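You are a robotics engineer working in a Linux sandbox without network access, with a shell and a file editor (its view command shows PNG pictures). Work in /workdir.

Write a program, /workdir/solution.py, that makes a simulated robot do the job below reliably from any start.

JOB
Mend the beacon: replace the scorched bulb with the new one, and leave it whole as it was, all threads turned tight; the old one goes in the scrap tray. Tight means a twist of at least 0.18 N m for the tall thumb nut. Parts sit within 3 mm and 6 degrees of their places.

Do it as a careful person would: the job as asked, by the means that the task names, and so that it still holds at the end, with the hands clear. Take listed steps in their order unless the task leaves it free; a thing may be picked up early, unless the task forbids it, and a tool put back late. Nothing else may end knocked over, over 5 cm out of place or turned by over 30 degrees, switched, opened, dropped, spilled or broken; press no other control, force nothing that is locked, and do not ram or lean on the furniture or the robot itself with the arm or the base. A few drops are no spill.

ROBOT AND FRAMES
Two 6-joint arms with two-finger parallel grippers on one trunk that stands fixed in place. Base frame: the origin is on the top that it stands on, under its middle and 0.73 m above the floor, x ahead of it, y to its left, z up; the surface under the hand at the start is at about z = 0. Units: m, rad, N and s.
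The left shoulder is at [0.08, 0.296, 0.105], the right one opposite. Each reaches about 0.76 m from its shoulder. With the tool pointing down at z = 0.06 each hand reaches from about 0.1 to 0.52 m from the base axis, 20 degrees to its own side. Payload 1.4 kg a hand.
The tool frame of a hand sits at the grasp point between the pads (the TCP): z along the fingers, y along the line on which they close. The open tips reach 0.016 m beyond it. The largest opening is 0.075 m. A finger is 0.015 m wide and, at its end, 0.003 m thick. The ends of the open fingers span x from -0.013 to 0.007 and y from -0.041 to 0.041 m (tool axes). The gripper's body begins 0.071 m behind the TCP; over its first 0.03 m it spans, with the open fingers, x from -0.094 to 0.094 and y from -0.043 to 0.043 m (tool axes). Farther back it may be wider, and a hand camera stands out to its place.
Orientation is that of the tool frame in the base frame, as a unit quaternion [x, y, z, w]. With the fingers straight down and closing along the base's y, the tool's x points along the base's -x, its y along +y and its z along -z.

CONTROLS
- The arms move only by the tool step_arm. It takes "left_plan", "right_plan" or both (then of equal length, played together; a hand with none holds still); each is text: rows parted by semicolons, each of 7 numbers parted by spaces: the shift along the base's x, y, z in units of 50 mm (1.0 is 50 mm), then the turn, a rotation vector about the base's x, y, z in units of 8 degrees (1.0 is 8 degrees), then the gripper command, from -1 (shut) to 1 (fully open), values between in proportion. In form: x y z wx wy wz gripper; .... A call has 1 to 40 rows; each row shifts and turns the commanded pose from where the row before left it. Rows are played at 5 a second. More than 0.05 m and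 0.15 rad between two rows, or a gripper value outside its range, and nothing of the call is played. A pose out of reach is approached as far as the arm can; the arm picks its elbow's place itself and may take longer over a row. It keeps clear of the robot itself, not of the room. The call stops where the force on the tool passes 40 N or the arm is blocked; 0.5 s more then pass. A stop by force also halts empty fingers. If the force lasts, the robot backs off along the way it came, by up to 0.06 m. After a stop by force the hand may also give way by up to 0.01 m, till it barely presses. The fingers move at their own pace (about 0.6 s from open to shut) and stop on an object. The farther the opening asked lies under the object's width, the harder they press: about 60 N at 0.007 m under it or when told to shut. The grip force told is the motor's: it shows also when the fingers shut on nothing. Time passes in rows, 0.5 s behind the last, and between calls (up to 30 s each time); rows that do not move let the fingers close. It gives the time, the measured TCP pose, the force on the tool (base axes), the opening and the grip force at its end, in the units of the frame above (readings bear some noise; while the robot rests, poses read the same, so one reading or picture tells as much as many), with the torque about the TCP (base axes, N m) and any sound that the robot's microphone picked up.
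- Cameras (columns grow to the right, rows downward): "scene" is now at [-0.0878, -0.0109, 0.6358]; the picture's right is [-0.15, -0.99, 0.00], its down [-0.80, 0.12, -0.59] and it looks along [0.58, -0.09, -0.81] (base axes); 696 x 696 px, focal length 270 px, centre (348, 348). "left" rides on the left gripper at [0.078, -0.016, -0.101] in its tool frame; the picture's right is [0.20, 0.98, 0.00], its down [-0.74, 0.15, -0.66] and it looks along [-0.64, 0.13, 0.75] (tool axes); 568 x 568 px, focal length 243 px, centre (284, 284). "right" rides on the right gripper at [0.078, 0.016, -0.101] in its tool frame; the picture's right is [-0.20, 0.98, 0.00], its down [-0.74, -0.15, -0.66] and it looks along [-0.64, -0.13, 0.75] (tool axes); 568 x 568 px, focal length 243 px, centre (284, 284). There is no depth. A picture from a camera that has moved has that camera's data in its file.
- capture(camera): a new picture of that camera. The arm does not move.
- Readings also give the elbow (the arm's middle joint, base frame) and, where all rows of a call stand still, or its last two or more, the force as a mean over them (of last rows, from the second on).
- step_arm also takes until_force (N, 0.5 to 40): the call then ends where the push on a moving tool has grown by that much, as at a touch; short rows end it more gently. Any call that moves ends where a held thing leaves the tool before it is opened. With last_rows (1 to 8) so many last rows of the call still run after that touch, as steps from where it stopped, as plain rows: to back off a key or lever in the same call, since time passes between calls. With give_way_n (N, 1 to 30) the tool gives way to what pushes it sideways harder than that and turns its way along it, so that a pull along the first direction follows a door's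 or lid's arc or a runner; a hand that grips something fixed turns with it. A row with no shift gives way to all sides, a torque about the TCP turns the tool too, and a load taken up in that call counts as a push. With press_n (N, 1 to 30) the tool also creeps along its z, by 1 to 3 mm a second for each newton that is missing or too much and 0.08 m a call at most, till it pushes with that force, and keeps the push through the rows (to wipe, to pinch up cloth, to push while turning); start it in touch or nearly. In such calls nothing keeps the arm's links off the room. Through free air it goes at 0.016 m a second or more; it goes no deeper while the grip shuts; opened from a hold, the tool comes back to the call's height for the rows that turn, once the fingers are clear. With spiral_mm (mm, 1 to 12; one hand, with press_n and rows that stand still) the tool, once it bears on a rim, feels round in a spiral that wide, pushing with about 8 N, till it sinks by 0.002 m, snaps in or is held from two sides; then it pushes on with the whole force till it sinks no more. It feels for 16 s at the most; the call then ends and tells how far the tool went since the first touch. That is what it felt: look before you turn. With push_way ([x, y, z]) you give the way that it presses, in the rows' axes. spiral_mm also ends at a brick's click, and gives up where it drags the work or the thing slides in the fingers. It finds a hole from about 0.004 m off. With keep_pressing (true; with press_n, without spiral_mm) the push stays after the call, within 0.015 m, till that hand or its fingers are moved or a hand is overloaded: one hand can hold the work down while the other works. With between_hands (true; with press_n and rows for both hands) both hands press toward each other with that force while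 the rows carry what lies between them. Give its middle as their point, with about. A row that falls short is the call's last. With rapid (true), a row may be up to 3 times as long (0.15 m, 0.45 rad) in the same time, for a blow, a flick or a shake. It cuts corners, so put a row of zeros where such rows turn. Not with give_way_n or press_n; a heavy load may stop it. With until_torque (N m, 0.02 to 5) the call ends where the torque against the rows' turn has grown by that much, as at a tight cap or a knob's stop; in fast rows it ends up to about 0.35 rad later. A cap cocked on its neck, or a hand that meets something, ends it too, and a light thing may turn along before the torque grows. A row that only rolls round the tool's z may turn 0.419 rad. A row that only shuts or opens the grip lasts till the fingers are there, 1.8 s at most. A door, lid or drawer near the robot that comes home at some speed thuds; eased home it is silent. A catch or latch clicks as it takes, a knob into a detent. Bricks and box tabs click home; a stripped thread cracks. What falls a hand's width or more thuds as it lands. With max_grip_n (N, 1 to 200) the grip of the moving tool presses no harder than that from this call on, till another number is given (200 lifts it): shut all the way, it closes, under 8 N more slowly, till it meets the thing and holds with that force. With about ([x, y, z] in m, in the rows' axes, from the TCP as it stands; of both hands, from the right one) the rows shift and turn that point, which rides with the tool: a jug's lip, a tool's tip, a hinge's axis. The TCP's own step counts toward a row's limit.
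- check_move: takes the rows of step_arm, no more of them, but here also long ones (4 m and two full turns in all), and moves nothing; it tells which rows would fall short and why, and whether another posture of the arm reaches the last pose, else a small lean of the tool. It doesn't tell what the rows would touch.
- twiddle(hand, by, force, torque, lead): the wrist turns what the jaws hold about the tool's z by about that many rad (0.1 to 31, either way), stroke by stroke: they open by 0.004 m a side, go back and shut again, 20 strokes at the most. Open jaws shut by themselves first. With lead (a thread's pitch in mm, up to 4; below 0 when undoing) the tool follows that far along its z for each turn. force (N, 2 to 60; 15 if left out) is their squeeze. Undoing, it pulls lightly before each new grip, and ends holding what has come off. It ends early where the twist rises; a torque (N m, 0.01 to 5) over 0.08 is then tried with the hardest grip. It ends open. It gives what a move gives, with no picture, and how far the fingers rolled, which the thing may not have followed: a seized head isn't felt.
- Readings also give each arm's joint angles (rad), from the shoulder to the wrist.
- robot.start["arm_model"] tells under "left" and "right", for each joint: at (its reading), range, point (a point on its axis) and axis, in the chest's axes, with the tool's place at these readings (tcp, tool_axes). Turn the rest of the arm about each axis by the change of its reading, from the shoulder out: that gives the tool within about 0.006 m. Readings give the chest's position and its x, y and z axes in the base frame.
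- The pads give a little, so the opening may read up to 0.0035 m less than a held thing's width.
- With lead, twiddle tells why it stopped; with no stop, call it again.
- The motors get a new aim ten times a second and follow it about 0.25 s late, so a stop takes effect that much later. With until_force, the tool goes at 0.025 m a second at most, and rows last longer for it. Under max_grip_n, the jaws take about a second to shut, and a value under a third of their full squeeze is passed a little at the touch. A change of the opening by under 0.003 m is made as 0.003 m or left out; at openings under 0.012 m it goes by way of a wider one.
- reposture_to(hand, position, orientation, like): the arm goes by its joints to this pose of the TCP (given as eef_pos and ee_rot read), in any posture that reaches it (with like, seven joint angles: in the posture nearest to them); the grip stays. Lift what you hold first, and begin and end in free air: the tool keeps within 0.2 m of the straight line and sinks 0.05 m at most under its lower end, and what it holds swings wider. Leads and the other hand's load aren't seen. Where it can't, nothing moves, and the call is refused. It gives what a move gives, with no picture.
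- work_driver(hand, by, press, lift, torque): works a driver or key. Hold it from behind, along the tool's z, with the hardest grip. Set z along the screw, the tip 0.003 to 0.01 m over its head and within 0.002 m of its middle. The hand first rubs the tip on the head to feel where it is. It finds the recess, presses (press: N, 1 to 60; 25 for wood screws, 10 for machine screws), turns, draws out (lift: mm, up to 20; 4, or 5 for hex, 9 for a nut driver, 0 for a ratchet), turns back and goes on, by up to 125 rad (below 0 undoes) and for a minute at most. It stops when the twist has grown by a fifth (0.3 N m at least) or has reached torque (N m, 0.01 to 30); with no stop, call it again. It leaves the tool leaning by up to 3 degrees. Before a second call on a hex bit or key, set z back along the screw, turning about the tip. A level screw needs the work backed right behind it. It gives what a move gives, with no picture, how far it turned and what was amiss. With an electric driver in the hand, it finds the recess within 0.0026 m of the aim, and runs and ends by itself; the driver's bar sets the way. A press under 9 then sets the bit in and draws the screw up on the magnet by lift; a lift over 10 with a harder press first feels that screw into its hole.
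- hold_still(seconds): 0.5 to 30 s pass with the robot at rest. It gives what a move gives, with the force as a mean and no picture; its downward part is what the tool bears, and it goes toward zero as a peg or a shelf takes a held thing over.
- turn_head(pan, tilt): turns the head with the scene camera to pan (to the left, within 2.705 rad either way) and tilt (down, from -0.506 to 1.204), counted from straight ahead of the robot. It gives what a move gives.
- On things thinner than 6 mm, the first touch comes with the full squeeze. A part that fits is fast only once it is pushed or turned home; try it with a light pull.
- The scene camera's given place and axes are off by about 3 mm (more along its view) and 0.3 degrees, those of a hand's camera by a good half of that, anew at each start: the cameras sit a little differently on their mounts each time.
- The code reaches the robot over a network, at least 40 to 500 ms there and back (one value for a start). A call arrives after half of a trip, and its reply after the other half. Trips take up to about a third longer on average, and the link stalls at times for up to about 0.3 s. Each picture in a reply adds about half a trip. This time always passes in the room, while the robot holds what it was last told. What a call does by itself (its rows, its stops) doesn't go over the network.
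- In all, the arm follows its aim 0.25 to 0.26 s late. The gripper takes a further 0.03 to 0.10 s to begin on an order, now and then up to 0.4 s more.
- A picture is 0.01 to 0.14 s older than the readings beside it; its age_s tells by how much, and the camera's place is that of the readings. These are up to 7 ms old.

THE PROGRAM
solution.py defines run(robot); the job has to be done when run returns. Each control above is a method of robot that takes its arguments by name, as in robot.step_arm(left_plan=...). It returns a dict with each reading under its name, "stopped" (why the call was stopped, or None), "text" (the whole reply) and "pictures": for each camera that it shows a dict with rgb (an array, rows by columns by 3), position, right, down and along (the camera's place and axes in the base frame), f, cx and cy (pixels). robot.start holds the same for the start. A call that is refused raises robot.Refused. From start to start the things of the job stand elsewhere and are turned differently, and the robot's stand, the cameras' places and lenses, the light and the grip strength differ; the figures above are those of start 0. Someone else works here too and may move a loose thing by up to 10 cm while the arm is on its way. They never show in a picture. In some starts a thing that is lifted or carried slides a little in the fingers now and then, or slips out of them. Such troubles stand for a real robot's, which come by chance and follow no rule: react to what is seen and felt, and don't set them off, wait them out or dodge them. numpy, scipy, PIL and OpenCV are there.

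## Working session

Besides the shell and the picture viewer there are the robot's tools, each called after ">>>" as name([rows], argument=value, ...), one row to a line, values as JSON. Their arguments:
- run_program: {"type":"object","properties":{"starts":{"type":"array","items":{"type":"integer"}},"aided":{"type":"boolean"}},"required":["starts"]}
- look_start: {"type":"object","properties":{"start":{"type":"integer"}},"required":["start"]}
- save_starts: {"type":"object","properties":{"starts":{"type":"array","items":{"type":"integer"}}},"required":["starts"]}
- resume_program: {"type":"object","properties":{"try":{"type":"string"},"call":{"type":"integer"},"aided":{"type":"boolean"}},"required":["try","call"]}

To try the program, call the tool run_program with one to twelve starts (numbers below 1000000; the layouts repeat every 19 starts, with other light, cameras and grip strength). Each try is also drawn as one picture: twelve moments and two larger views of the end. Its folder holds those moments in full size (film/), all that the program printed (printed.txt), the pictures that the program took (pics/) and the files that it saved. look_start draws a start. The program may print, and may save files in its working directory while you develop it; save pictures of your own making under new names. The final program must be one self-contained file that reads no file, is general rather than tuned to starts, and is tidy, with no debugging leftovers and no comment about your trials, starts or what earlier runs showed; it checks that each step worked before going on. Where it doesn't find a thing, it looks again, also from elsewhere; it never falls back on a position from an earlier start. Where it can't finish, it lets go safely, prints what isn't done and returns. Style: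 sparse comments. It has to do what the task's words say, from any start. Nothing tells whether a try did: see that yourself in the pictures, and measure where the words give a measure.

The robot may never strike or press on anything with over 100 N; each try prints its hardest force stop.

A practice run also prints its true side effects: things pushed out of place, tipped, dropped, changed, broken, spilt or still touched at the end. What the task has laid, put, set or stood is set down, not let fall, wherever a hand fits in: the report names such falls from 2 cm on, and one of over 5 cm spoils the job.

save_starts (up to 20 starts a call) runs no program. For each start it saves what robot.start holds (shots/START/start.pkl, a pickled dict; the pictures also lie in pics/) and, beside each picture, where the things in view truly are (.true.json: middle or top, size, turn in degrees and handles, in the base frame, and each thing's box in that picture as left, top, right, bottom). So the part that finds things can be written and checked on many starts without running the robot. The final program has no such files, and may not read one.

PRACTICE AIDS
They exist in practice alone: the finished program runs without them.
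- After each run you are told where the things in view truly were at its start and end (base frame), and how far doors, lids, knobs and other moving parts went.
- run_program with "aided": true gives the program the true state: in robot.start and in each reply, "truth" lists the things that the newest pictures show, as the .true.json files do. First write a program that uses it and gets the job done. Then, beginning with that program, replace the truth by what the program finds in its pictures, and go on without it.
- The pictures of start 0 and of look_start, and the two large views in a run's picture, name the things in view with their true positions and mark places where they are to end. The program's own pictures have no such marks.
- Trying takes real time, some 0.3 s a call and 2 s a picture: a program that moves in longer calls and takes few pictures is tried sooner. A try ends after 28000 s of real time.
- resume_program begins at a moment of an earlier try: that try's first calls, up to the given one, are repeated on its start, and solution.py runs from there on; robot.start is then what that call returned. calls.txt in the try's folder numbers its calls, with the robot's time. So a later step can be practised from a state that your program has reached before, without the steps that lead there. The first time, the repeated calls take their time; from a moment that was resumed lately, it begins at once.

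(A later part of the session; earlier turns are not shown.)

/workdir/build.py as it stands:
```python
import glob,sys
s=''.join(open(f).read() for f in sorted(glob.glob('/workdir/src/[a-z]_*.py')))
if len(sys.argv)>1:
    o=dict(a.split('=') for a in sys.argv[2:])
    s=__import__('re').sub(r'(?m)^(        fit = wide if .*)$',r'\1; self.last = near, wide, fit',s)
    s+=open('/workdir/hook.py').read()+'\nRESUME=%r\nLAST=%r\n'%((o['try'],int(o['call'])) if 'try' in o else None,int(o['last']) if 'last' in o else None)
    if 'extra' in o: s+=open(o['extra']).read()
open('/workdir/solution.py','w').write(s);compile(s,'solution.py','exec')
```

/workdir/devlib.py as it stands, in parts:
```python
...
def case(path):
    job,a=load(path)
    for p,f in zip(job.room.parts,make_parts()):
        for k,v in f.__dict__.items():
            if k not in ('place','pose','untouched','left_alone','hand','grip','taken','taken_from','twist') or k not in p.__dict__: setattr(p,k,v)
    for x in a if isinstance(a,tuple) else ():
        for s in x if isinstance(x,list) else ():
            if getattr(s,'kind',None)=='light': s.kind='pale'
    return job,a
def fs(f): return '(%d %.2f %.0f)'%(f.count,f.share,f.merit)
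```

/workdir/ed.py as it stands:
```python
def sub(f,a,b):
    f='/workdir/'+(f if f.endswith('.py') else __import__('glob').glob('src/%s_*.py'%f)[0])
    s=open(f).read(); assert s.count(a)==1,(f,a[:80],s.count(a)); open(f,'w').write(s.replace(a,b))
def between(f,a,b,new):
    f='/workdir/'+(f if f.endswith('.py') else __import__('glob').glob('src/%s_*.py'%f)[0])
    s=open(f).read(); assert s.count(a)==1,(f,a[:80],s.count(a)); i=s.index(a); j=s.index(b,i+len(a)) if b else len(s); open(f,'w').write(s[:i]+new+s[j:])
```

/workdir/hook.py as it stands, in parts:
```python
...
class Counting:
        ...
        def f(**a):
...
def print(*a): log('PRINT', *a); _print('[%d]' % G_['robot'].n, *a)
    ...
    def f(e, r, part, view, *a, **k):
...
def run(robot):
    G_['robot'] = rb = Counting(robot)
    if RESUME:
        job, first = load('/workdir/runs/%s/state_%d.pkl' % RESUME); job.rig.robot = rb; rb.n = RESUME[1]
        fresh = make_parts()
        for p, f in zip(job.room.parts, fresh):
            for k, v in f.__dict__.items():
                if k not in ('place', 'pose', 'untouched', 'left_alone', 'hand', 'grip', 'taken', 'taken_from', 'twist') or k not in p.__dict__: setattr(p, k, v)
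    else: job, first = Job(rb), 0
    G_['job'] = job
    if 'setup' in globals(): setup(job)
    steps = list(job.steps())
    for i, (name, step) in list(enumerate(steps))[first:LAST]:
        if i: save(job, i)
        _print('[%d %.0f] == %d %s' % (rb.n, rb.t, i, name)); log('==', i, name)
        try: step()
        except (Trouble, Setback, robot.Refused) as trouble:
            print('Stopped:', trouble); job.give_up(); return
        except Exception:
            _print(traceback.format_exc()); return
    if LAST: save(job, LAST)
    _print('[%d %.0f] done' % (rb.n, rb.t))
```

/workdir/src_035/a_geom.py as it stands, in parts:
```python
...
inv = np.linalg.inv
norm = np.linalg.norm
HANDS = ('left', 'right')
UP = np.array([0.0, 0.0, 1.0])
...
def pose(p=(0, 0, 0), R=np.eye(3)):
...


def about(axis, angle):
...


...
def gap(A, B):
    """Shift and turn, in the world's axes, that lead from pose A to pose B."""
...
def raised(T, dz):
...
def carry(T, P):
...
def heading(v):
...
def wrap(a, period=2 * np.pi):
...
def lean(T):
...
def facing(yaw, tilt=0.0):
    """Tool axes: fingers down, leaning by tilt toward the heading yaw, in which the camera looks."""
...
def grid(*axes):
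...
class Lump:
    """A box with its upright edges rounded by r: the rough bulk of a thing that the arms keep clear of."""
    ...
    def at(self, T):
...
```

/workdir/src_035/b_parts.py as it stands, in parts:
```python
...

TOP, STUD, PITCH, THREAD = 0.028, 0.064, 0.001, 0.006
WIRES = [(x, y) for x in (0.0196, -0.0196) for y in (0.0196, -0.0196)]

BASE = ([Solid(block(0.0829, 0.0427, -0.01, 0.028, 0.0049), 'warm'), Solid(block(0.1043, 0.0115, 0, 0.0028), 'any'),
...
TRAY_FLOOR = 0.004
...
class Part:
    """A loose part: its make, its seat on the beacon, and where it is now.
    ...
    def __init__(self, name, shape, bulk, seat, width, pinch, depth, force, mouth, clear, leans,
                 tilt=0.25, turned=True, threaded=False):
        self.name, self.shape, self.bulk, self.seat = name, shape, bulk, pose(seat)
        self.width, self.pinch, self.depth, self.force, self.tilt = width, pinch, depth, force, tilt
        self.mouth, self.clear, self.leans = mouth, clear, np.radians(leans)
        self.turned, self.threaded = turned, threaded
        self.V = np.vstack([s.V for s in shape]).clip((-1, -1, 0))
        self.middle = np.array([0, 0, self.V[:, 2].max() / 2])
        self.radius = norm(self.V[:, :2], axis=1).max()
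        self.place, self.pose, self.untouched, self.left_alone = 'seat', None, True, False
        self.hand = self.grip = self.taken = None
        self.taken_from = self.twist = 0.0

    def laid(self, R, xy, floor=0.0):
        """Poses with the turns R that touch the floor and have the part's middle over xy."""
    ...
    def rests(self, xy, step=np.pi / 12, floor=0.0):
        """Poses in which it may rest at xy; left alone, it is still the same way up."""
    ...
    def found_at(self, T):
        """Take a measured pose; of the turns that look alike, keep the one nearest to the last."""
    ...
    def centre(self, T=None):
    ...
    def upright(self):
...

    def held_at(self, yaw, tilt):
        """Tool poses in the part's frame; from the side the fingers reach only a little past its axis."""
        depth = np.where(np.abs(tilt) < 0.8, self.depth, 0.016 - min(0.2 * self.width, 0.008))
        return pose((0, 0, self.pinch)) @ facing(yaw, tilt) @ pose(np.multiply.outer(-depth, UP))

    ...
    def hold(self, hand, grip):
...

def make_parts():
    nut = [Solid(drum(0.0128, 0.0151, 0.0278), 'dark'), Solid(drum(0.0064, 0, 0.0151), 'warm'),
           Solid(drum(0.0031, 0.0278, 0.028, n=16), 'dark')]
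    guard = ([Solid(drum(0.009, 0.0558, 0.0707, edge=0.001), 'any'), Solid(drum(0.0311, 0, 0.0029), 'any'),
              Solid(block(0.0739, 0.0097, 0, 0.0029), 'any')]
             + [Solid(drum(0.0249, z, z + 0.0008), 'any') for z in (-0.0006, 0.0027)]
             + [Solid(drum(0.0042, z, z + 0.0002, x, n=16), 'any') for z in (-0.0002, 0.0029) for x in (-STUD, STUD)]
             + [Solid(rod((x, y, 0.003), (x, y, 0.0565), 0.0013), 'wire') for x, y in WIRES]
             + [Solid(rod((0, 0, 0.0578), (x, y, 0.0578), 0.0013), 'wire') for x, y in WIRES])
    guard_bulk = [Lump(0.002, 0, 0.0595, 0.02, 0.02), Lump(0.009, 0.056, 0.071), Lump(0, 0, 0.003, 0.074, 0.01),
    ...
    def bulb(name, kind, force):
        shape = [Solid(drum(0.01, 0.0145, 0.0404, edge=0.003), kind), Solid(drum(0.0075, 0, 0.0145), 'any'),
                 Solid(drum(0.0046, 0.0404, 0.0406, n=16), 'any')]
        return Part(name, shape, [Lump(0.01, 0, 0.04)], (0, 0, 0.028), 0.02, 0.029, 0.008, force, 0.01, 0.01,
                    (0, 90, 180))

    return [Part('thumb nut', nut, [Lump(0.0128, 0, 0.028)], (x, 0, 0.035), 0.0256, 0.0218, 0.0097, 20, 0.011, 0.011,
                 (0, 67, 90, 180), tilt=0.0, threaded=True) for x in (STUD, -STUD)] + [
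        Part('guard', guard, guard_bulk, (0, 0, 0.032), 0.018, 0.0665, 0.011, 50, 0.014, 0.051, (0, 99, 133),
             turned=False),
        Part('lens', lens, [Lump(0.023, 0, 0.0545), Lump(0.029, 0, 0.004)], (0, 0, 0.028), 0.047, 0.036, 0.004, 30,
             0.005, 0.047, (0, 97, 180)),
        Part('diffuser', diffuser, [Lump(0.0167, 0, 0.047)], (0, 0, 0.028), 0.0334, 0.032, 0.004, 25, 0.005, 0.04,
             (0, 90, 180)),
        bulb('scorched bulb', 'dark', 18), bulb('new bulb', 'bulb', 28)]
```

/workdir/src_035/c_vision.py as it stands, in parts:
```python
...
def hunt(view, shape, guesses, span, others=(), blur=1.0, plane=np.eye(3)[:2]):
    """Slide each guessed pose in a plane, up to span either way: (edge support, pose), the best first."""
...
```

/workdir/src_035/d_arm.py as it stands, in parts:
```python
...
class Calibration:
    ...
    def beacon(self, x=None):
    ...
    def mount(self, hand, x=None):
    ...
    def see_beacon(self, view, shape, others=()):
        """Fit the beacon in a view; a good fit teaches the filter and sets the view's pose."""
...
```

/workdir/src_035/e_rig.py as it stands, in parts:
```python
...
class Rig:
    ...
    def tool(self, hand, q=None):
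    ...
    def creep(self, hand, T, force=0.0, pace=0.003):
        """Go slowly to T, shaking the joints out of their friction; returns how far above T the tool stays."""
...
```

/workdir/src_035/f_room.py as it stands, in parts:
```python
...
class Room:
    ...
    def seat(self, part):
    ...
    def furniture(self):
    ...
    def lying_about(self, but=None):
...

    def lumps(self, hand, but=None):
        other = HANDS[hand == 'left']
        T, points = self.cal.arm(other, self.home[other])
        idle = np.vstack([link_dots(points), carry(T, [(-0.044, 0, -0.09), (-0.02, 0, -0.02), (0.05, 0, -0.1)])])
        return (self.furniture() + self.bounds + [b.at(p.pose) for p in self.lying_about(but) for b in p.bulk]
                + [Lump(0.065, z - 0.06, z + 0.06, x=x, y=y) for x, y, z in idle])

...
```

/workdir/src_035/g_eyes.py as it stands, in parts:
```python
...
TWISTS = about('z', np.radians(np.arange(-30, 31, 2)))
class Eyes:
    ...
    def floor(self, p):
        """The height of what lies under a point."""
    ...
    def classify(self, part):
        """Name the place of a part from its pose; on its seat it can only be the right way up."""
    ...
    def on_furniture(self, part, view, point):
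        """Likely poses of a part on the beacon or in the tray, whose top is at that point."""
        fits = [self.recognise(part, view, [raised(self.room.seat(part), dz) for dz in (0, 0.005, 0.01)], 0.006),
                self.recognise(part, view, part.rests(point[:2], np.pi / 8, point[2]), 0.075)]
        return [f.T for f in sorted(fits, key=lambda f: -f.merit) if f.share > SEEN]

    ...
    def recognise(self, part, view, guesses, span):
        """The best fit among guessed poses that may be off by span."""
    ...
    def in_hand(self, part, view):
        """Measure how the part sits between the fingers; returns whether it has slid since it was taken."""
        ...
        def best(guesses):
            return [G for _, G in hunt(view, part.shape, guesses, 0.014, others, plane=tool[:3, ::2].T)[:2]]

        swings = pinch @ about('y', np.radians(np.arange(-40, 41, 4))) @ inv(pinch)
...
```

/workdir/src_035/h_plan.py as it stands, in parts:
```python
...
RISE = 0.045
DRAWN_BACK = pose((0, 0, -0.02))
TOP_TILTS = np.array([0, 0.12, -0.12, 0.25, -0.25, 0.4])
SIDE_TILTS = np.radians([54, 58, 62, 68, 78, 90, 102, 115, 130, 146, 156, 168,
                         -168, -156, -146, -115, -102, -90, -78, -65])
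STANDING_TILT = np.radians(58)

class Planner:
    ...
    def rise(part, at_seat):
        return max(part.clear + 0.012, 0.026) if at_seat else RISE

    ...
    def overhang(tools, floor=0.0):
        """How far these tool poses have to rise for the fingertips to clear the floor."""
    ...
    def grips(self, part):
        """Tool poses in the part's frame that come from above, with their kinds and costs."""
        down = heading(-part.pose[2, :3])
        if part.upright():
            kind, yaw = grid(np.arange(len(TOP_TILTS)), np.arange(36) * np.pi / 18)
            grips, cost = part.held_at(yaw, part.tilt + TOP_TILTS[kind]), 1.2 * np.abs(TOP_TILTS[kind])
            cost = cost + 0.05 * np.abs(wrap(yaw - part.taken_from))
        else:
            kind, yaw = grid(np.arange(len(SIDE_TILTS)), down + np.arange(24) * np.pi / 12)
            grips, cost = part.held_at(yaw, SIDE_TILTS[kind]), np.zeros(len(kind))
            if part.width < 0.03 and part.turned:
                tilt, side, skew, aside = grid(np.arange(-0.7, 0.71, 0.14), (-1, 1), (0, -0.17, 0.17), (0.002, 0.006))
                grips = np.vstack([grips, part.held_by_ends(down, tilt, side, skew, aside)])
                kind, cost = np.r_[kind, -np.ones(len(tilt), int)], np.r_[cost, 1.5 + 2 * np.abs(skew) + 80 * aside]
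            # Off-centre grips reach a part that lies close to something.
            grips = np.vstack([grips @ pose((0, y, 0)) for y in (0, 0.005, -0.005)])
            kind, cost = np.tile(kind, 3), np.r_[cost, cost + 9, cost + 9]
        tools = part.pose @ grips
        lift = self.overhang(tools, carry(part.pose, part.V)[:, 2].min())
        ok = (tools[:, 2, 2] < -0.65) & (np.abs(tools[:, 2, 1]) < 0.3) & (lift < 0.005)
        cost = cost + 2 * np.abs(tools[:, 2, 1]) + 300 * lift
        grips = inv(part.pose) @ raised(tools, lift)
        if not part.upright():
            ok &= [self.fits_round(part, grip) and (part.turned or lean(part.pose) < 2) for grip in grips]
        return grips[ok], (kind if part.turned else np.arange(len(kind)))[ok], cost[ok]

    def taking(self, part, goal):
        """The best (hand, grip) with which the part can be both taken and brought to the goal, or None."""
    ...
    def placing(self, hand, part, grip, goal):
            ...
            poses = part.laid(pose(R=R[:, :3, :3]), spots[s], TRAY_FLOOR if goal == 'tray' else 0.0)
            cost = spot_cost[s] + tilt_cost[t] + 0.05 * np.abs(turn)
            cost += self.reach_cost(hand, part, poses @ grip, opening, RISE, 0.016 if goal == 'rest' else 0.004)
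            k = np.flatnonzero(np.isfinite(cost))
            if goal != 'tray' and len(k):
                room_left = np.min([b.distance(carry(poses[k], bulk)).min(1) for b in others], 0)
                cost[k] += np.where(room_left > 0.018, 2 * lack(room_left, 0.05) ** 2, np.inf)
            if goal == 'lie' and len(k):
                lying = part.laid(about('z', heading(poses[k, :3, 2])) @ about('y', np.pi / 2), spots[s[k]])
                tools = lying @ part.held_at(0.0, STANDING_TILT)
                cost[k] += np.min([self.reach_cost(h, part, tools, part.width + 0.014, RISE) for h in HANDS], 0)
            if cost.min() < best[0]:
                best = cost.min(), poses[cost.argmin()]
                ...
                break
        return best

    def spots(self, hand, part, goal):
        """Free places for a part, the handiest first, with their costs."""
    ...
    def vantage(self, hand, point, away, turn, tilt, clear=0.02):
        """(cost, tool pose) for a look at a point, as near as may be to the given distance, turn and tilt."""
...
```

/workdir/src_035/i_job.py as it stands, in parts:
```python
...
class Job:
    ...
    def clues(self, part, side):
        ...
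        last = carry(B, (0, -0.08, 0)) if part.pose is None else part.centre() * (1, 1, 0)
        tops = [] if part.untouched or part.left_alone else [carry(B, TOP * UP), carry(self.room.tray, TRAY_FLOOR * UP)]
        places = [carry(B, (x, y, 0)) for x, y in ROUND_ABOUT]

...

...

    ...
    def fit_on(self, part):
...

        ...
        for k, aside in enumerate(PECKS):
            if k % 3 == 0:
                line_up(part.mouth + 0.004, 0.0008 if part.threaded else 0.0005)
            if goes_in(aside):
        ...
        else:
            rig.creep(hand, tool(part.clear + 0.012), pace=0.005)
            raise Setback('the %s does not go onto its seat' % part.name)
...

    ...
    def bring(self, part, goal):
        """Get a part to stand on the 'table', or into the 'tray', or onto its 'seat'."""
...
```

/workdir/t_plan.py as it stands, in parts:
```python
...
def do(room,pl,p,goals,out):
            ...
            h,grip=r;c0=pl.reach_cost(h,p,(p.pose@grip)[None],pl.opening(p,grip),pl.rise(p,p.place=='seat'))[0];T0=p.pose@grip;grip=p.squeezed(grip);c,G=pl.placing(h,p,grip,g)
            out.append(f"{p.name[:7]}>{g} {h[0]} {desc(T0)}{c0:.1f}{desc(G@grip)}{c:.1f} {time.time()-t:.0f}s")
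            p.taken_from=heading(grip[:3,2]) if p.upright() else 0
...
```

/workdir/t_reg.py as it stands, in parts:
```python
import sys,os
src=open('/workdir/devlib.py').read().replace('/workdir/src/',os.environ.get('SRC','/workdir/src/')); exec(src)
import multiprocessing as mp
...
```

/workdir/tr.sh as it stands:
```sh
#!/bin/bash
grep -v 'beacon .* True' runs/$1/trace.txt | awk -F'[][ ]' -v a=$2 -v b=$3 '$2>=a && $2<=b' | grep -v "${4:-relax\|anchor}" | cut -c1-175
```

```bash
cd /workdir && cat > /tmp/p1.py <<'EOF'
from ed import *
sub('b', '''def make_parts():
''', '''class Guard(Part):
    """The guard is best held by two of its wires, since its knob gives the fingers little to hold."""

    def held_by_wires(self, down):
        """Tool poses, with their costs, across the cage if it stands, on its two upper wires if it lies."""
        if self.upright():
            yaw, tilt = grid((np.arange(4) + 0.5) * np.pi / 2, self.tilt + TOP_TILTS)
            return pose(0.044 * UP) @ facing(yaw, tilt) @ pose(-0.004 * UP), 1.2 * np.abs(tilt - self.tilt)
        yaw, tilt = grid((0, np.pi), SIDE_TILTS)
        top = about('z', down - wrap(down, np.pi / 2)) @ pose((-CAGE, 0, 0.045))
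        return top @ facing(yaw, tilt), 0 * tilt

    def pinched(self, grip):
        if carry(grip, 0.016 * UP)[2] > 0.059:
            return super().pinched(grip)
        point, across = carry(grip, 0.004 * UP), grip[:3, 1]
        return point - point[:2] @ across[:2] * across, round(2 * CAGE * np.abs(across[:2]).sum() + 0.0026, 4)


def make_parts():
''')
sub('b', '''TOP, STUD, PITCH, THREAD = 0.028, 0.064, 0.001, 0.006
WIRES = [(x, y) for x in (0.0196, -0.0196) for y in (0.0196, -0.0196)]
''', '''TOP, STUD, CAGE, PITCH, THREAD = 0.028, 0.064, 0.0196, 0.001, 0.006
WIRES = [(x, y) for x in (CAGE, -CAGE) for y in (CAGE, -CAGE)]
TOP_TILTS = np.array([0, 0.12, -0.12, 0.25, -0.25, 0.4])
SIDE_TILTS = np.radians([54, 58, 62, 68, 78, 90, 102, 115, 130, 146, 156, 168,
                         -168, -156, -146, -115, -102, -90, -78, -65])
''')
sub('h', '''TOP_TILTS = np.array([0, 0.12, -0.12, 0.25, -0.25, 0.4])
SIDE_TILTS = np.radians([54, 58, 62, 68, 78, 90, 102, 115, 130, 146, 156, 168,
                         -168, -156, -146, -115, -102, -90, -78, -65])
''', '')
sub('b', '''        Part('guard', guard, guard_bulk, (0, 0, 0.032), 0.018, 0.0665, 0.011, 50, 0.014, 0.051, (0, 99, 133),
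             turned=False),''', '''        Guard('guard', guard, guard_bulk, (0, 0, 0.032), 0.018, 0.0665, 0.011, 35, 0.014, 0.051, (0, 101, 133),
              turned=False),''')
sub('h', '''        tools = part.pose @ grips
        lift = self.overhang(tools, carry''', '''        if isinstance(part, Guard):
            wires, wire_cost = part.held_by_wires(down)
            grips, cost = np.vstack([grips, wires]), np.r_[cost + 4, wire_cost]
            kind = np.arange(len(grips))
        tools = part.pose @ grips
        lift = self.overhang(tools, carry''')
sub('h', '''        return grips[ok], (kind if part.turned else np.arange(len(kind)))[ok], cost[ok]''', '''        return grips[ok], kind[ok], cost[ok]''')
sub('h', '''                lying = part.laid(about('z', heading(poses[k, :3, 2])) @ about('y', np.pi / 2), spots[s[k]])
                tools = lying @ part.held_at(0.0, STANDING_TILT)
''', '''                lying = about('z', heading(poses[k, :3, 2])) @ about('y', np.pi / 2) @ about('z', np.pi / 2)
                tools = part.laid(lying, spots[s[k]]) @ part.held_at(-np.pi / 2, STANDING_TILT)
''')
sub('hook.py', '''        for p, f in zip(job.room.parts, fresh):
''', '''        for p, f in zip(job.room.parts, fresh):
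            p.__class__ = f.__class__
''')
sub('devlib.py', '''    for p,f in zip(job.room.parts,make_parts()):
''', '''    for p,f in zip(job.room.parts,make_parts()):
        p.__class__=f.__class__
''')
sub('t_plan.py', '''{p.name[:7]}>{g} {h[0]} ''', '''{p.name[:7]}>{g} w{p.pinched(grip)[1]*1e3:.0f} {h[0]} ''')
EOF
PYTHONPATH=. python /tmp/p1.py && ls shots | tr '\n' ' ' && export OMP_NUM_THREADS=1 && (python t_plan2.py 0 1 2 3 4 5 6 7 8 9 > p_a.txt 2>&1 & python t_plan2.py 10 11 12 13 14 15 16 17 18 > p_b.txt 2>&1; wait); cat p_a.txt p_b.txt
```

```text
0 1 10 11 12 13 14 15 16 17 18 2 3 4 5 6 7 8 9 0 | guard>stand w58 l (0.24,0.01 h-45 t7)0.1(0.30,0.20 h-23 t8)0.5 2s | guard>seat w58 l (0.30,0.20 h-23 t14)0.0(0.24,0.01 h-45 t14)0.3 1s | yaw 0
1 | guard>stand w58 l (0.29,0.01 h-45 t14)0.1(0.30,0.22 h-18 t16)0.7 1s | guard>seat w58 l (0.30,0.22 h-18 t14)0.0(0.29,0.01 h-45 t14)0.3 1s | yaw 0
2 | guard>stand w58 l (0.24,0.01 h-45 t7)0.1(0.34,0.26 h69 t8)0.7 1s | guard>seat w58 l (0.34,0.26 h69 t14)0.0(0.24,0.01 h-45 t14)0.3 1s | yaw 0
3 | guard>stand w58 r (0.16,0.11 h90 t14)0.1(0.26,-0.10 h45 t16)0.6 1s | guard>seat w58 r (0.26,-0.10 h45 t14)0.0(0.16,0.11 h90 t14)0.3 0s | yaw 0
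4 | guard>stand w58 r (0.16,0.11 h90 t14)0.1(0.26,-0.10 h45 t16)0.6 1s | guard>seat w58 r (0.26,-0.10 h45 t14)0.0(0.16,0.11 h90 t14)0.3 0s | yaw 0
5 | guard>stand w58 l (0.34,0.01 h-45 t14)0.1(0.34,0.22 h10 t16)0.6 2s | guard>seat w58 l (0.34,0.22 h10 t14)0.0(0.34,0.01 h-45 t14)0.3 0s | yaw 0
6 | guard>stand w58 r (0.29,0.01 h45 t14)0.1(0.26,-0.20 h78 t16)0.8 2s | guard>seat w58 r (0.26,-0.20 h78 t14)0.0(0.29,0.01 h45 t14)0.3 0s | yaw 0
7 | guard>stand w58 l (0.24,-0.04 h-45 t14)0.1(0.12,0.10 h-125 t12)0.9 2s | guard>seat w58 l (0.12,0.10 h-125 t14)0.0(0.24,-0.04 h-45 t14)0.3 1s | yaw 0
8 | guard>stand w58 l (0.24,0.01 h-45 t7)0.1(0.34,0.26 h69 t8)0.7 2s | guard>seat w58 l (0.34,0.26 h69 t14)0.0(0.24,0.01 h-45 t14)0.3 1s | yaw 0
9 | guard>stand w58 r (0.24,0.01 h45 t14)0.1(0.20,-0.20 h87 t16)1.2 1s | guard>seat w58 r (0.20,-0.20 h87 t14)0.0(0.24,0.01 h45 t14)0.3 0s | yaw 0
10 | guard>stand w58 l (0.24,0.01 h-45 t7)0.1(0.34,0.26 h18 t8)0.6 1s | guard>seat w58 l (0.34,0.26 h18 t14)0.0(0.24,0.01 h-45 t14)0.3 0s | yaw 0
11 | guard>stand w58 r (0.34,0.01 h45 t14)0.1(0.30,-0.20 h74 t16)0.6 2s | guard>seat w58 r (0.30,-0.20 h74 t14)0.0(0.34,0.01 h45 t14)0.3 0s | yaw 0
12 | guard>stand w58 l (0.24,0.01 h-45 t7)0.1(0.34,0.26 h69 t8)0.7 2s | guard>seat w58 l (0.34,0.26 h69 t14)0.0(0.24,0.01 h-45 t14)0.3 1s | yaw 0
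13 | guard>stand w58 l (0.24,0.01 h-45 t7)0.1(0.34,0.26 h69 t8)0.7 2s | guard>seat w58 l (0.34,0.26 h69 t14)0.0(0.24,0.01 h-45 t14)0.3 1s | yaw 0
14 | guard>stand w58 l (0.24,0.01 h-45 t7)0.1(0.34,0.26 h43 t8)0.6 2s | guard>seat w58 l (0.34,0.26 h43 t14)0.0(0.24,0.01 h-45 t14)0.3 0s | yaw 0
15 | guard>stand w58 l (0.29,-0.09 h-45 t21)0.1(0.34,0.14 h-4 t20)0.6 2s | guard>seat w58 l (0.34,0.14 h-4 t21)0.0(0.29,-0.09 h-45 t21)0.3 0s | yaw 0
16 | guard>stand w58 l (0.24,0.01 h-45 t7)0.1(0.28,0.26 h15 t8)0.8 1s | guard>seat w58 l (0.28,0.26 h15 t14)0.0(0.24,0.01 h-45 t14)0.3 0s | yaw 0
17 | guard>stand w58 r (0.34,-0.04 h45 t14)0.1(0.30,-0.24 h66 t16)0.7 2s | guard>seat w58 r (0.30,-0.24 h66 t14)0.0(0.34,-0.04 h45 t14)0.3 0s | yaw 0
18 | guard>stand w58 r (0.24,0.01 h45 t14)0.1(0.20,-0.20 h87 t16)1.2 1s | guard>seat w58 r (0.20,-0.20 h87 t14)0.0(0.24,0.01 h45 t14)0.3 0s | yaw 0
```

```bash
cd /workdir && cat > x_gonly.py <<'EOF'

def setup(job):
    def steps(self):
        yield 'find', self.survey
        yield 'bulb', lambda: self.bring(self.new, 'table')
        for n in self.nuts: yield 'nut', lambda n=n: self.bring(n, 'table')
        for k in range(2):
            yield 'guard off', lambda: self.bring(self.guard, 'table')
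            yield 'guard on', lambda: self.bring(self.guard, 'seat')
    Job.steps = steps
EOF
grep '== ' runs/035_start109/trace.txt; python build.py dev try=035_start109 call=140 extra=x_gonly.py
```

```text
[0 0] == 0 find
[5 6] == 1 bulb
[82 198] == 2 nut
[111 325] == 3 nut
[140 448] == 4 guard off
[179 554] == 5 guard on
[267 844] == 6 guard off
[341 1118] == 7 guard on
```

>>> resume_program(try="035_start109", call=140, aided=true)

```text
start 109: the program ran to its end; ended at 746 s after 100 calls; force stops 0; side effects: none; picture: runs/036_start109/film.png
truly, at the start (base frame, m): red lens middle [0.24, 0.01, 0.055], turned -90.0 degrees; wire guard middle [0.24, 0.01, 0.067], turned -90.0 degrees; new bulb middle [0.281, 0.209, 0.01], turned -10.0 degrees; tall thumb nut middle [0.24, 0.074, 0.049], turned -90.0 degrees; tall thumb nut middle [0.24, -0.054, 0.049], turned -90.0 degrees; scrap tray inside top [0.35, -0.19, 0.004], turned -90.0 degrees; standby battery middle [0.34, 0.405, 0.029], turned -90.0 degrees; scrap tray middle [0.35, -0.19, 0.013], turned -90.0 degrees; standby battery middle [0.34, 0.465, 0.029], turned -90.0 degrees; red clamp bar middle [0.225, 0.425, 0.005], turned -90.0 degrees; leaflet middle [0.514, -0.023, 0.133], turned -91.0 degrees; clear fuse cover middle [0.135, 0.43, 0.015], turned -90.0 degrees; brass thumb nut middle [0.135, 0.53, 0.009], turned 90.0 degrees; brass thumb nut middle [0.135, 0.59, 0.009], turned 90.0 degrees; leaflet middle [0.529, 0.7, 0.133], turned -90.0 degrees
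truly, at the end (base frame, m): red lens middle [0.241, 0.009, 0.055], turned -90.0 degrees; wire guard middle [0.24, 0.01, 0.067], turned -90.0 degrees; new bulb middle [0.117, 0.013, 0.02], turned -55.0 degrees; tall thumb nut middle [0.12, -0.06, 0.014], turned -144.0 degrees; tall thumb nut middle [0.319, 0.159, 0.014], turned -48.0 degrees; scrap tray inside top [0.35, -0.19, 0.004], turned -90.0 degrees; scrap tray middle [0.35, -0.19, 0.013], turned -90.0 degrees; leaflet middle [0.514, -0.023, 0.133], turned -91.0 degrees; red clamp bar middle [0.225, 0.425, 0.005], turned -90.0 degrees; clear fuse cover middle [0.135, 0.43, 0.015], turned -90.0 degrees
[140 0] == 4 guard off
[158 490] == 5 guard on
[182 563] == 6 guard off
[199 602] == 7 guard on
[240 746] done
```

```bash
cd /workdir; cut -c1-170 runs/036_start109/trace.txt | grep -v 'relax\|anchor\|beacon'
```

```text
[140 0] == 4 guard off
[140 0] travel left (0.242,0.011,0.143 h-45 t7)
[140 0] travel right home
[143 458]    jaws [0.072] 0.0719 0.1
[146 460]    creep () [ 0.4 -1.6  1.2 -0.1  0.2 -0.1] [-1.7, 1.1, -0.9]
[147 465]    creep () [ 0.4 -1.2  0.4  0.1  0.1 -0.2] [-1.6, 1.5, -1.3]
[148 467]    jaws [0.0, 35.0] 0.0574 34.0
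[149 472]    creep () [ 0.1 -0.9 -2.   0.2  0.3 -0.1] [0.1, 0.2, -0.7]
[149 472] travel left (0.361,0.261,0.094 h44 t8)
[151 476]    in_hand guard (308 0.82 181) (306 0.82 181)  off [ 0.3  0.1  0.1 -0.2  0.1  0.1] False err [3.2 3.4 1.5] tilt 1/0
[154 486]    creep (2.5,) [-1.6 -0.1  0.4  0.   0.7 -0.2] [-3.4, -0.2, 2.4]
[156 488]    jaws [0.072] 0.0723 0.1
[158 490]    refind guard (214 0.65 133) (212 0.64 133)  off [-0.2  0.8  1.1  0.4  0.1 -0.1] True err [3.1 3.5 0.4] tilt 0/0
[158 490] == 5 guard on
[158 490] travel left (0.357,0.260,0.094 h44 t15)
[160 503]    jaws [0.072] 0.0723 0.0
[161 503]    refind guard (236 0.67 144) (235 0.67 144)  off [ 0.2 -0.5  0.3 -0.2 -0.1 -0.3] True err [3.2 3.1 0.7] tilt 0/0
[163 509]    creep () [ 2.4 -1.2 -0.7 -0.  -0.1  0. ] [-0.7, 0.4, 0.0]
[164 513]    creep () [ 1.5 -0.9 -0.6 -0.1 -0.  -0. ] [-1.3, -0.5, -0.3]
[165 515]    jaws [0.0, 35.0] 0.0574 29.2
[166 517] travel left (0.242,0.011,0.142 h-45 t14)
[168 520]    in_hand guard (301 0.79 190) (297 0.77 189)  off [-0.  -0.   0.6  0.1 -0.   0.2] False err [2.9 0.9 1. ] tilt 0/0
[171 533]    settle [-0.4 -0.7  1.3 -0.2 -0.  -0.2]
[172 536]    creep () [-0.9  0.8 -1.  -0.   0.  -0.2] [2.3, -4.3, 1.5]
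[173 538]    creep () [-0.9 -0.1 -0.6  0.  -0.1 -0.3] [1.6, -0.9, -0.1]
[175 545]    settle [ 1.1  0.2  1.  -0.1 -0.1  0.1]
[176 545]    in_hand guard (241 0.81 158) (239 0.80 158)  off [0.1 0.1 0.4 0.1 0.1 0.2] False err [3.9 1.2 0.1] tilt 0/1
[177 556]    creep (2, 0.002) [-0.4  0.4 -5.   0.8  0.3 -0. ] [-2.5, 3.1, -3.4]
[178 558]    creep (2.5, 0.002) [-0.7  0.7  0.2  0.3  0.1 -0.2] [0.4, -0.2, 2.5]
[180 560]    jaws [0.072] 0.0723 0.1
[182 563]    seated guard (181 0.68 113) (185 0.69 115)  off [-0.7  0.7 -0.2  0.  -0.2 -0.4] [-0.7  0.7 -0.2  0.  -0.2 -0.4] err [ 2.6 -0.6  0.3] tilt 0/0
[182 563] == 6 guard off
[182 563] travel left (0.242,0.011,0.143 h-45 t7)
[184 569]    jaws [0.072] 0.0723 0.1
[187 571]    creep () [ 0.1 -1.1 -0.9  0.1  0.1  0.2] [4.4, -6.4, 2.9]
[188 576]    creep () [ 0.2  0.2  0.4  0.   0.1 -0. ] [-3.9, 6.1, -2.4]
[189 578]    jaws [0.0, 35.0] 0.0574 30.1
[190 583]    creep () [ 0.4  0.5 -2.6  0.4  0.2 -0.1] [1.4, -2.4, 1.0]
[190 583] travel left (0.360,0.260,0.094 h44 t8)
[192 586]    in_hand guard (298 0.80 170) (296 0.79 170)  off [ 0.  -0.4  0.5 -0.3 -0.  -0.4] False err [3.  3.4 0.7] tilt 1/1
[195 598]    creep (2.5,) [-3.1  0.1  0.4  0.2  0.6 -0.1] [-0.4, 1.7, 3.0]
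[197 600]    jaws [0.072] 0.0726 0.0
[199 602]    refind guard (209 0.65 127) (212 0.66 129)  off [-0.9 -0.4  0.9  0.3  0.1 -0.1] True err [3.  2.6 0.2] tilt 0/0
[199 602] == 7 guard on
[199 602] travel left (0.355,0.259,0.094 h44 t14)
[201 616]    jaws [0.072] 0.0726 0.1
[202 616]    refind guard (243 0.70 142) (238 0.69 140)  off [-0.   0.2  0.2 -0.1 -0.1  0. ] True err [2.9 2.8 0.5] tilt 0/0
[204 622]    creep () [ 0.9 -0.9  0.3 -0.1  0.2 -0. ] [-0.9, 1.3, 0.1]
[205 626]    creep () [ 0.7 -0.9  0.9  0.   0.  -0.1] [0.7, -0.5, 0.1]
[206 628]    jaws [0.0, 35.0] 0.0574 30.5
[207 630] travel left (0.242,0.011,0.144 h-45 t14)
[209 634]    in_hand guard (311 0.82 196) (312 0.82 197)  off [ 0.1 -0.1  0.6 -0.  -0.   0.2] False err [2.8 0.3 0.6] tilt 1/0
[211 644]    settle [ 0.4  0.1 -0.9  0.3  0.1 -0. ]
[212 646]    creep () [ 0.6 -0.5  0.5  0.5  0.2 -0.1] [0.2, 0.1, -1.1]
[213 649]    creep () [ 0.4  1.   0.1  0.4  0.2 -0. ] [3.1, -4.4, 1.8]
[215 656]    settle [ 0.1 -0.4  1.4 -0.  -0.1 -0. ]
[216 656]    in_hand guard (243 0.82 161) (244 0.83 161)  off [0.2 0.  0.5 0.  0.  0.3] False err [3.3 1.  0.6] tilt 0/1
[217 666]    creep (2, 0.002) [-2.1  1.1  2.4  0.6  0.3 -0.1] [-1.1, 2.3, 1.1]
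[218 668]    creep (2.5, 0.002) [-3.5  3.3  6.8  0.5  0.6  0.4] [-1.1, 2.3, 5.7]
[219 672]    creep () [-4.   2.9 -1.7  1.1  1.   0.1] [-1.7, 1.4, -2.3]
[220 675]    creep (2, 0.002) [-4.9  2.6 -0.4  1.1  1.2  0.1] [2.4, -3.5, 5.0]
[221 678]    creep (2.5, 0.002) [-4.6  3.5  6.6  0.4  0.6  0.3] [-0.5, -0.6, 7.5]
[222 681]    creep () [-2.6  2.2 -0.8  0.7  0.5  0.4] [1.2, -1.6, 0.3]
[223 684]    creep (2, 0.002) [-2.   2.5 -0.6  0.7  0.5  0.4] [0.7, -1.6, 2.7]
[224 687]    creep (2.5, 0.002) [-2.2  2.9  6.8  0.4  0.6  0.3] [-0.5, -1.9, 5.3]
[225 690]    creep () [-3.6  4.5 -0.9  0.7  1.   0.3] [-0.8, 0.3, -0.2]
[227 698]    settle [-3.2  2.9 -0.1  0.7  0.6 -0.2]
[228 698]    in_hand guard (73 0.24 2) (206 0.72 129) WIDE off [ 0.1  0.2 -0.4  0.4 -0.2 -1.2] True err [ 4.1 -0.4  0.2] tilt 7/8
[230 713]    settle [ 2.3 -1.2 -0.7 -0.2 -0.2  0.1]
[231 713]    in_hand guard (148 0.61 98) (182 0.67 111)  off [-0.3 -0.4  0.3 -0.1  0.2  0. ] False err [ 3.2 -0.2 -0.2] tilt 0/1
[233 729]    settle [-0.3  0.6 -0.1  0.1  0.  -0.1]
[234 729]    in_hand guard (194 0.67 130) (213 0.74 136)  off [-0.3 -0.5  0.4 -0.1  0.2  0.1] False err [2.4 0.3 0.3] tilt 0/0
[235 739]    creep (2, 0.002) [ 0.   0.2 -2.9  0.5  0.3 -0.1] [2.8, -5.3, 1.0]
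[236 742]    creep (2.5, 0.002) [-0.2  0.6 -0.5  0.3  0.2 -0.4] [1.4, -1.9, 2.2]
[238 744]    jaws [0.072] 0.0723 0.1
[240 746]    seated guard (189 0.78 108) (192 0.78 108)  off [ 0.5  0.8 -0.5  0.4 -0.1 -0.4] [ 0.5  0.8 -0.5  0.4 -0.1 -0.4] err [2.6 0.5 0.3] tilt 0/0
```

View /workdir/runs/036_start109/film.png

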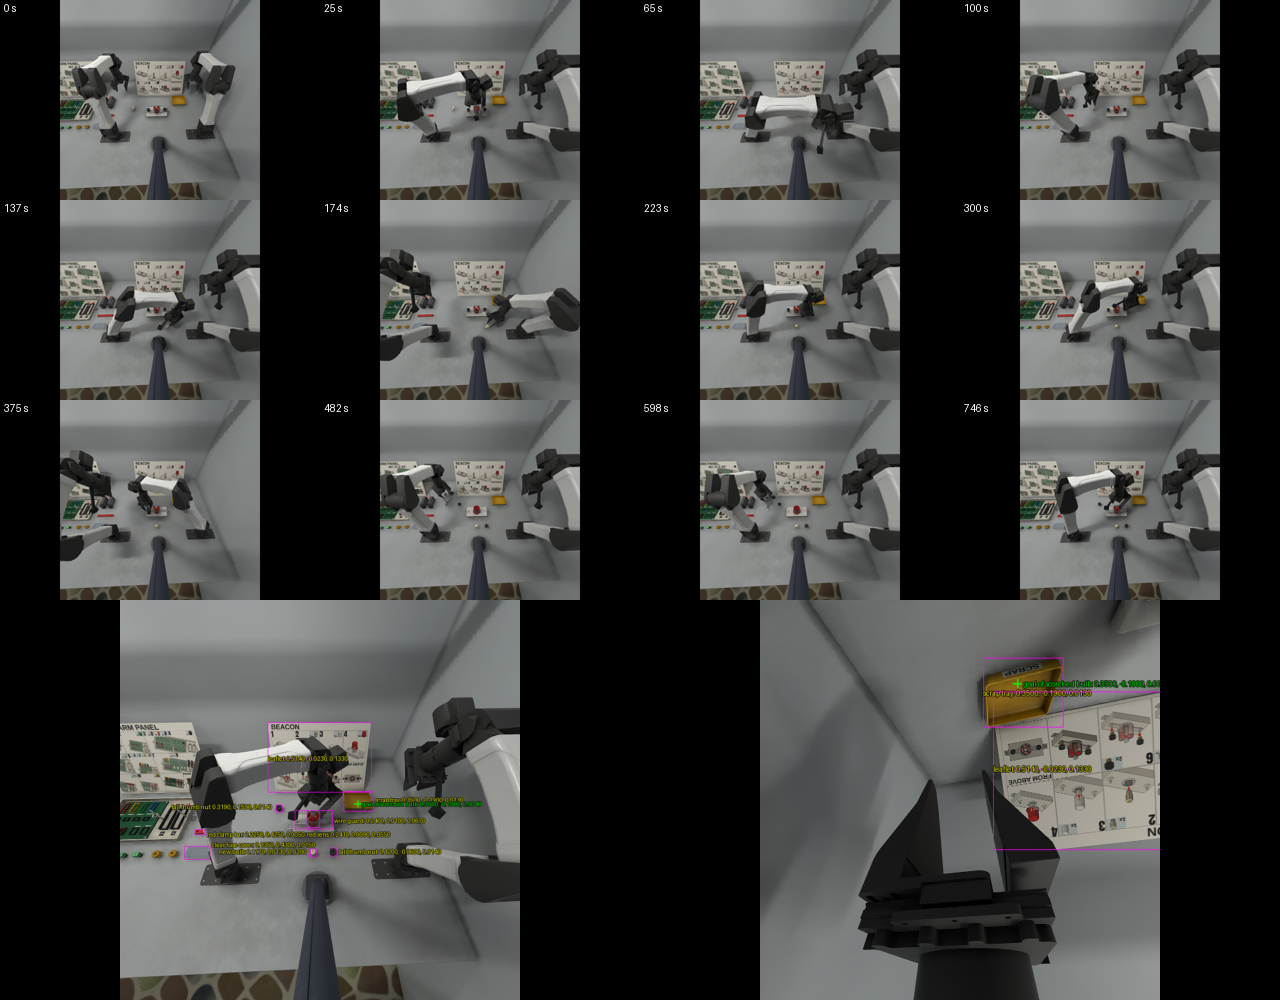

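```bash
cd /workdir && cat > /tmp/p2.py <<'EOF'
from ed import *
sub('b', "0.011, 35, 0.014, 0.051", "0.011, 50, 0.014, 0.051")
sub('i', "            if k % 3 == 0:\n", "            if k % 3 == 0 or part is self.guard:\n")
sub('f', '''    def lumps(self, hand, but=None):
''', '''    def perches(self):
        """Where parts that were lost over the beacon may have caught on it."""
        return [b.at(raised(self.seat(p), dz)) for p in self.parts if p.place == 'lost' and p.fallen()
                and norm((p.centre() - self.cal.beacon()[:3, 3])[:2]) < 0.1 for dz in (0, p.clear) for b in p.bulk]

    def lumps(self, hand, but=None):
''')
sub('f', '''        return (self.furniture() + self.bounds + [b.at(p.pose) for p in self.lying_about(but) for b in p.bulk]
                + [Lump(0.065, z - 0.06, z + 0.06, x=x, y=y) for x, y, z in idle])''',
'''        return (self.furniture() + self.bounds + [b.at(p.pose) for p in self.lying_about(but) for b in p.bulk]
                + self.perches() + [Lump(0.065, z - 0.06, z + 0.06, x=x, y=y) for x, y, z in idle])''')
sub('b', '''    def held_at(self, yaw, tilt):
''', '''    def fallen(self):
        """Whether it may have fallen, if it is missing; else it was only moved along the table."""
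        return not (self.untouched or self.left_alone)

    def held_at(self, yaw, tilt):
''')
sub('i', '''        tops = [] if part.untouched or part.left_alone else [carry(B, TOP * UP), carry(self.room.tray, TRAY_FLOOR * UP)]
''', '''        tops = [carry(B, TOP * UP), carry(self.room.tray, TRAY_FLOOR * UP)] if part.fallen() else []
''')
sub('g', '''        fits = [self.recognise(part, view, [raised(self.room.seat(part), dz) for dz in (0, 0.005, 0.01)], 0.006),
                self.recognise(part, view, part.rests(point[:2], np.pi / 8, point[2]), 0.075)]
''', '''        seat = self.room.seat(part) @ (np.eye(4)[None] if part.turned else TWISTS[::2])
        perches = np.vstack([raised(seat, dz) for dz in np.linspace(0, max(part.mouth, 0.01), 4)])
        fits = [self.recognise(part, view, perches, 0.008),
                self.recognise(part, view, part.rests(point[:2], np.pi / 8, point[2]), 0.075)]
''')
EOF
PYTHONPATH=. python /tmp/p2.py; grep -l 'left the tool' runs/031_*/printed.txt runs/0[23]*/printed.txt | sort -u | grep -v '035\|02[0-5]' ; ./tr.sh 035_start110 196 216 'relax\|anchor\|jaws' | cut -c1-200; ls runs/035_start110/cases | awk -F_ '$1>200 && $1<216'; cat t_cs.py
```

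```text
runs/031_start1001/printed.txt
runs/034_start1017/printed.txt
[199 621] PRINT INJECT drop (0.288,-0.086,0.166 h30 t15) [([0.291, -0.092, 0.081], 0)]
[199 621] PRINT bring the guard to the table: injected
[202 625] travel right (0.276,-0.102,0.147 h43 t9)
[205 628] travel right (0.287,-0.103,0.164 h77 t9)
[207 643] travel right (0.268,-0.092,0.146 h8 t17)
[209 652] confirm guard False lost err [-3.2  5.3 42.4] tilt 1/0
[209 652] travel right home
[211 658]    sightings scene []
[211 658] travel right (0.269,-0.104,0.168 h43 t9)
[213 673]    sightings right [[0.331, -0.065, 0.035], [0.33, -0.063, 0.035]]
[213 673] travel right (0.328,-0.077,0.119 h75 t9)
[215 705] confirm guard False lost err [-3.2  5.3 42.4] tilt 1/0
[215 705] travel right (0.276,-0.102,0.147 h43 t9)
0205_beacon.pkl
0205_confirm.pkl
0207_beacon.pkl
0209_beacon.pkl
0211_beacon.pkl
0211_sightings.pkl
0213_beacon.pkl
0213_confirm.pkl
0213_sightings.pkl
0215_beacon.pkl
from devlib import *
run=sys.argv[1];ims=[];nm=[]
for n in sys.argv[2:]:
    if '_' in n: run=n;continue
    f=sorted(glob.glob('runs/%s/cases/%04d_beacon.pkl'%(run,int(n))))[0]
    job,a=case(f); v=a[0]; ims.append(v.rgb[:400][::-1,::-1] if v.name!='scene' else v.rgb[150:450,200:500]);nm.append(run[-3:]+' '+n)
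tile(ims,cols=3,size=460,names=nm)
W=cv2.imread('v/m.png'); cv2.imwrite('v/m.png',np.vstack([W[i:i+330] for i in range(0,len(W),460)]))
```

```bash
cd /workdir && cat > t_110.py <<'EOF'
from devlib import *
def view(run,n):
    job,a=case('runs/%s/cases/%04d_beacon.pkl'%(run,n)); v=a[0]; g=job.guard
    v.placed=job.cal.see_beacon(*a).ok
    return job,v
run='035_start110'
job,v=view(run,205); g=job.guard; B=job.cal.beacon()
t=time.time(); Ts=job.eyes.on_furniture(g,v,carry(B,TOP*UP)); print(time.time()-t,[(g.centre(T),np.degrees(lean(T))) for T in Ts])
T=Ts[0]
for n,span in ((207,.022),(209,.008)):
    job,v=view(run,n); g=job.guard;p=g.centre(T)
    f=job.eyes.recognise(g,v,[T]+list(g.rests(p[:2],floor=job.eyes.floor(p))),span); T=f.T
    print(n,fs(f),f.all_round,g.centre(T)*1e3,np.degrees(lean(T)))
g.found_at(T); job.eyes.classify(g); print(g.place, job.plan.taking(g,'stand') is not None)
g.place='lost'
for h in HANDS: print(h,len(job.room.perches()),[(round(c,2),T[:3,3]) for c,T in [job.plan.vantage(h,carry(B,TOP*UP),.12,0,.15),job.plan.vantage(h,g.centre(),.085,0.5,.15)]])
EOF
OMP_NUM_THREADS=1 python t_110.py; sed -n 1,12p runs/031_start1001/printed.txt | cut -c1-200
```

```text
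15.149246454238892 [(array([ 0.29, -0.09,  0.08]), np.float64(0.2752522103619322))]
207 (186 0.90 128) 0.8678323239708398 [289.92 -91.09  81.07] 0.18387283806637056
209 (200 0.78 125) 0.7768517969555127 [288.66 -91.38  81.93] 0.3368767102545183
perch True
left 8 [(np.float64(0.53), array([ 0.26, -0.04,  0.13])), (np.float64(0.74), array([ 0.25, -0.07,  0.16]))]
right 8 [(np.float64(0.53), array([ 0.25, -0.13,  0.13])), (np.float64(0.76), array([ 0.27, -0.13,  0.16]))]
bring the guard to the seat: the left hand was stopped: stopped in row 15 (left hand): the held thing left the tool; the commanded pose is now the measured one
bring the guard to the seat: the guard is not to be seen
bring the guard to the seat: the guard is not to be seen
bring the guard to the seat: the grip on the guard reads 0.0000 m
bring the guard to the seat: the guard is not to be seen
bring the guard to the seat: the guard is not to be seen
bring the guard to the seat: the guard is not to be seen
bring the guard to the seat: the guard is not to be seen
bring the guard to the seat: the guard is not to be seen
bring the guard to the seat: the guard is not to be seen
bring the guard to the seat: the guard is not to be seen
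bring the guard to the seat: the guard is not to be seen
```

```bash
cd /workdir && cat > /tmp/p3.py <<'EOF'
from ed import *
sub('b', '''        self.radius = norm(self.V[:, :2], axis=1).max()
''', '''        self.radius = norm(self.V[:, :2], axis=1).max()
        self.slack = max(0.012, 0.27 * self.radius)  # room for sliding down in the fingers
''')
sub('h', "return max(part.clear + 0.012, 0.026) if at_seat else RISE", "return max(part.clear + part.slack, 0.026) if at_seat else RISE")
sub('i', "rig.creep(hand, tool(part.clear + 0.012), pace=0.005)", "rig.creep(hand, tool(part.clear + part.slack), pace=0.005)")
sub('g', '''            return [G for _, G in hunt(view, part.shape, guesses, 0.014, others, plane=tool[:3, ::2].T)[:2]]
''', '''            guesses = raised(guesses, 0.012 - part.slack)
            return [G for _, G in hunt(view, part.shape, guesses, 0.014, others, plane=tool[:3, ::2].T)[:2]]
''')
EOF
PYTHONPATH=. python /tmp/p3.py; cat > t_gs.py <<'EOF'
from devlib import *
rng=np.random.default_rng(int(sys.argv[1]))
for f in sys.argv[2:]:
    job,(g,v)=case(f); tool=v.T@inv(job.cal.mount(v.name))
    t=time.time(); r=job.eyes.in_hand(g,v); true=g.pose.copy(); print(f[-28:],r,fs(job.eyes.last[2]),'%.0fs'%(time.time()-t))
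    for dz,sw in ((0.006,0),(0.016,0),(0.020,5),(0.012,-15),(-0.005,8)):
        pinch=pose(tool[:3,3],tool[:3,:3])
        fake=raised(pinch@about('y',np.radians(sw))@inv(pinch)@true,dz)
        g.taken=g.grip=inv(fake)@tool; g.pose=fake
        r=job.eyes.in_hand(g,v); print('   ',dz,sw,r,fs(job.eyes.last[2]),gap(true,g.pose)*U,g.pinched(g.grip)[1])
EOF
export OMP_NUM_THREADS=1; ls runs/036_start109/cases/*in_hand*; (python t_gs.py 1 runs/036_start109/cases/0151_in_hand.pkl runs/036_start109/cases/0176_in_hand.pkl > p_a.txt 2>&1 & python t_gs.py 2 runs/036_start109/cases/0168_in_hand.pkl runs/036_start109/cases/0209_in_hand.pkl > p_b.txt 2>&1; wait); cat p_a.txt p_b.txt
```

```text
runs/036_start109/cases/0151_in_hand.pkl
runs/036_start109/cases/0168_in_hand.pkl
runs/036_start109/cases/0176_in_hand.pkl
runs/036_start109/cases/0192_in_hand.pkl
runs/036_start109/cases/0209_in_hand.pkl
runs/036_start109/cases/0216_in_hand.pkl
runs/036_start109/cases/0228_in_hand.pkl
runs/036_start109/cases/0231_in_hand.pkl
runs/036_start109/cases/0234_in_hand.pkl
rt109/cases/0151_in_hand.pkl False (308 0.82 181) 7s
    0.006 0 True (306 0.82 182) [ 0.01  0.01 -0.03 -0.07  0.05  0.02] 0.058
    0.016 0 True (307 0.82 183) [ 0.01  0.   -0.02 -0.07  0.05  0.02] 0.058
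    0.02 5 True (305 0.82 181) [ 0.02  0.02 -0.05 -0.09  0.07  0.03] 0.058
    0.012 -15 True (306 0.82 182) [ 0.01  0.01 -0.03 -0.08  0.06  0.02] 0.058
    -0.005 8 True (307 0.82 182) [ 0.01  0.01 -0.03 -0.07  0.05  0.02] 0.058
rt109/cases/0176_in_hand.pkl False (241 0.81 158) 7s
    0.006 0 True (238 0.80 158) [ 0.01 -0.    0.01 -0.   -0.05  0.01] 0.058
    0.016 0 True (239 0.80 159) [ 0.01  0.    0.01  0.   -0.05  0.02] 0.058
    0.02 5 True (240 0.80 159) [ 0.01 -0.   -0.    0.02 -0.02  0.02] 0.058
    0.012 -15 True (241 0.81 159) [ 0.01 -0.    0.    0.02 -0.02  0.02] 0.058
    -0.005 8 True (240 0.80 159) [ 0.01 -0.    0.01 -0.   -0.05  0.01] 0.058
rt109/cases/0168_in_hand.pkl False (301 0.79 190) 7s
    0.006 0 True (295 0.77 189) [-0.12  0.04  0.06 -0.16 -0.13 -0.19] 0.058
    0.016 0 True (300 0.79 189) [-0.03  0.02  0.05 -0.04 -0.07 -0.03] 0.058
    0.02 5 True (301 0.79 190) [-0.01  0.01  0.03  0.01 -0.01  0.02] 0.058
    0.012 -15 True (301 0.79 191) [ 0.02 -0.   -0.    0.03 -0.02  0.03] 0.058
    -0.005 8 True (290 0.76 189) [ 0.12 -0.02 -0.05  0.24  0.08  0.25] 0.058
rt109/cases/0209_in_hand.pkl False (311 0.82 196) 8s
    0.006 0 True (313 0.82 197) [-0.06 -0.    0.07 -0.06  0.06 -0.05] 0.058
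    0.016 0 True (313 0.82 197) [-0.06 -0.    0.07 -0.05  0.06 -0.04] 0.058
    0.02 5 True (307 0.81 195) [-0.02 -0.    0.03  0.09  0.04  0.06] 0.058
    0.012 -15 True (307 0.81 195) [-0.04  0.01  0.06  0.08  0.04  0.05] 0.058
    -0.005 8 True (310 0.82 195) [-0.   -0.03 -0.02 -0.13 -0.04 -0.1 ] 0.058
```

```bash
cd /workdir && python build.py dev
```

```text
(no output)
```

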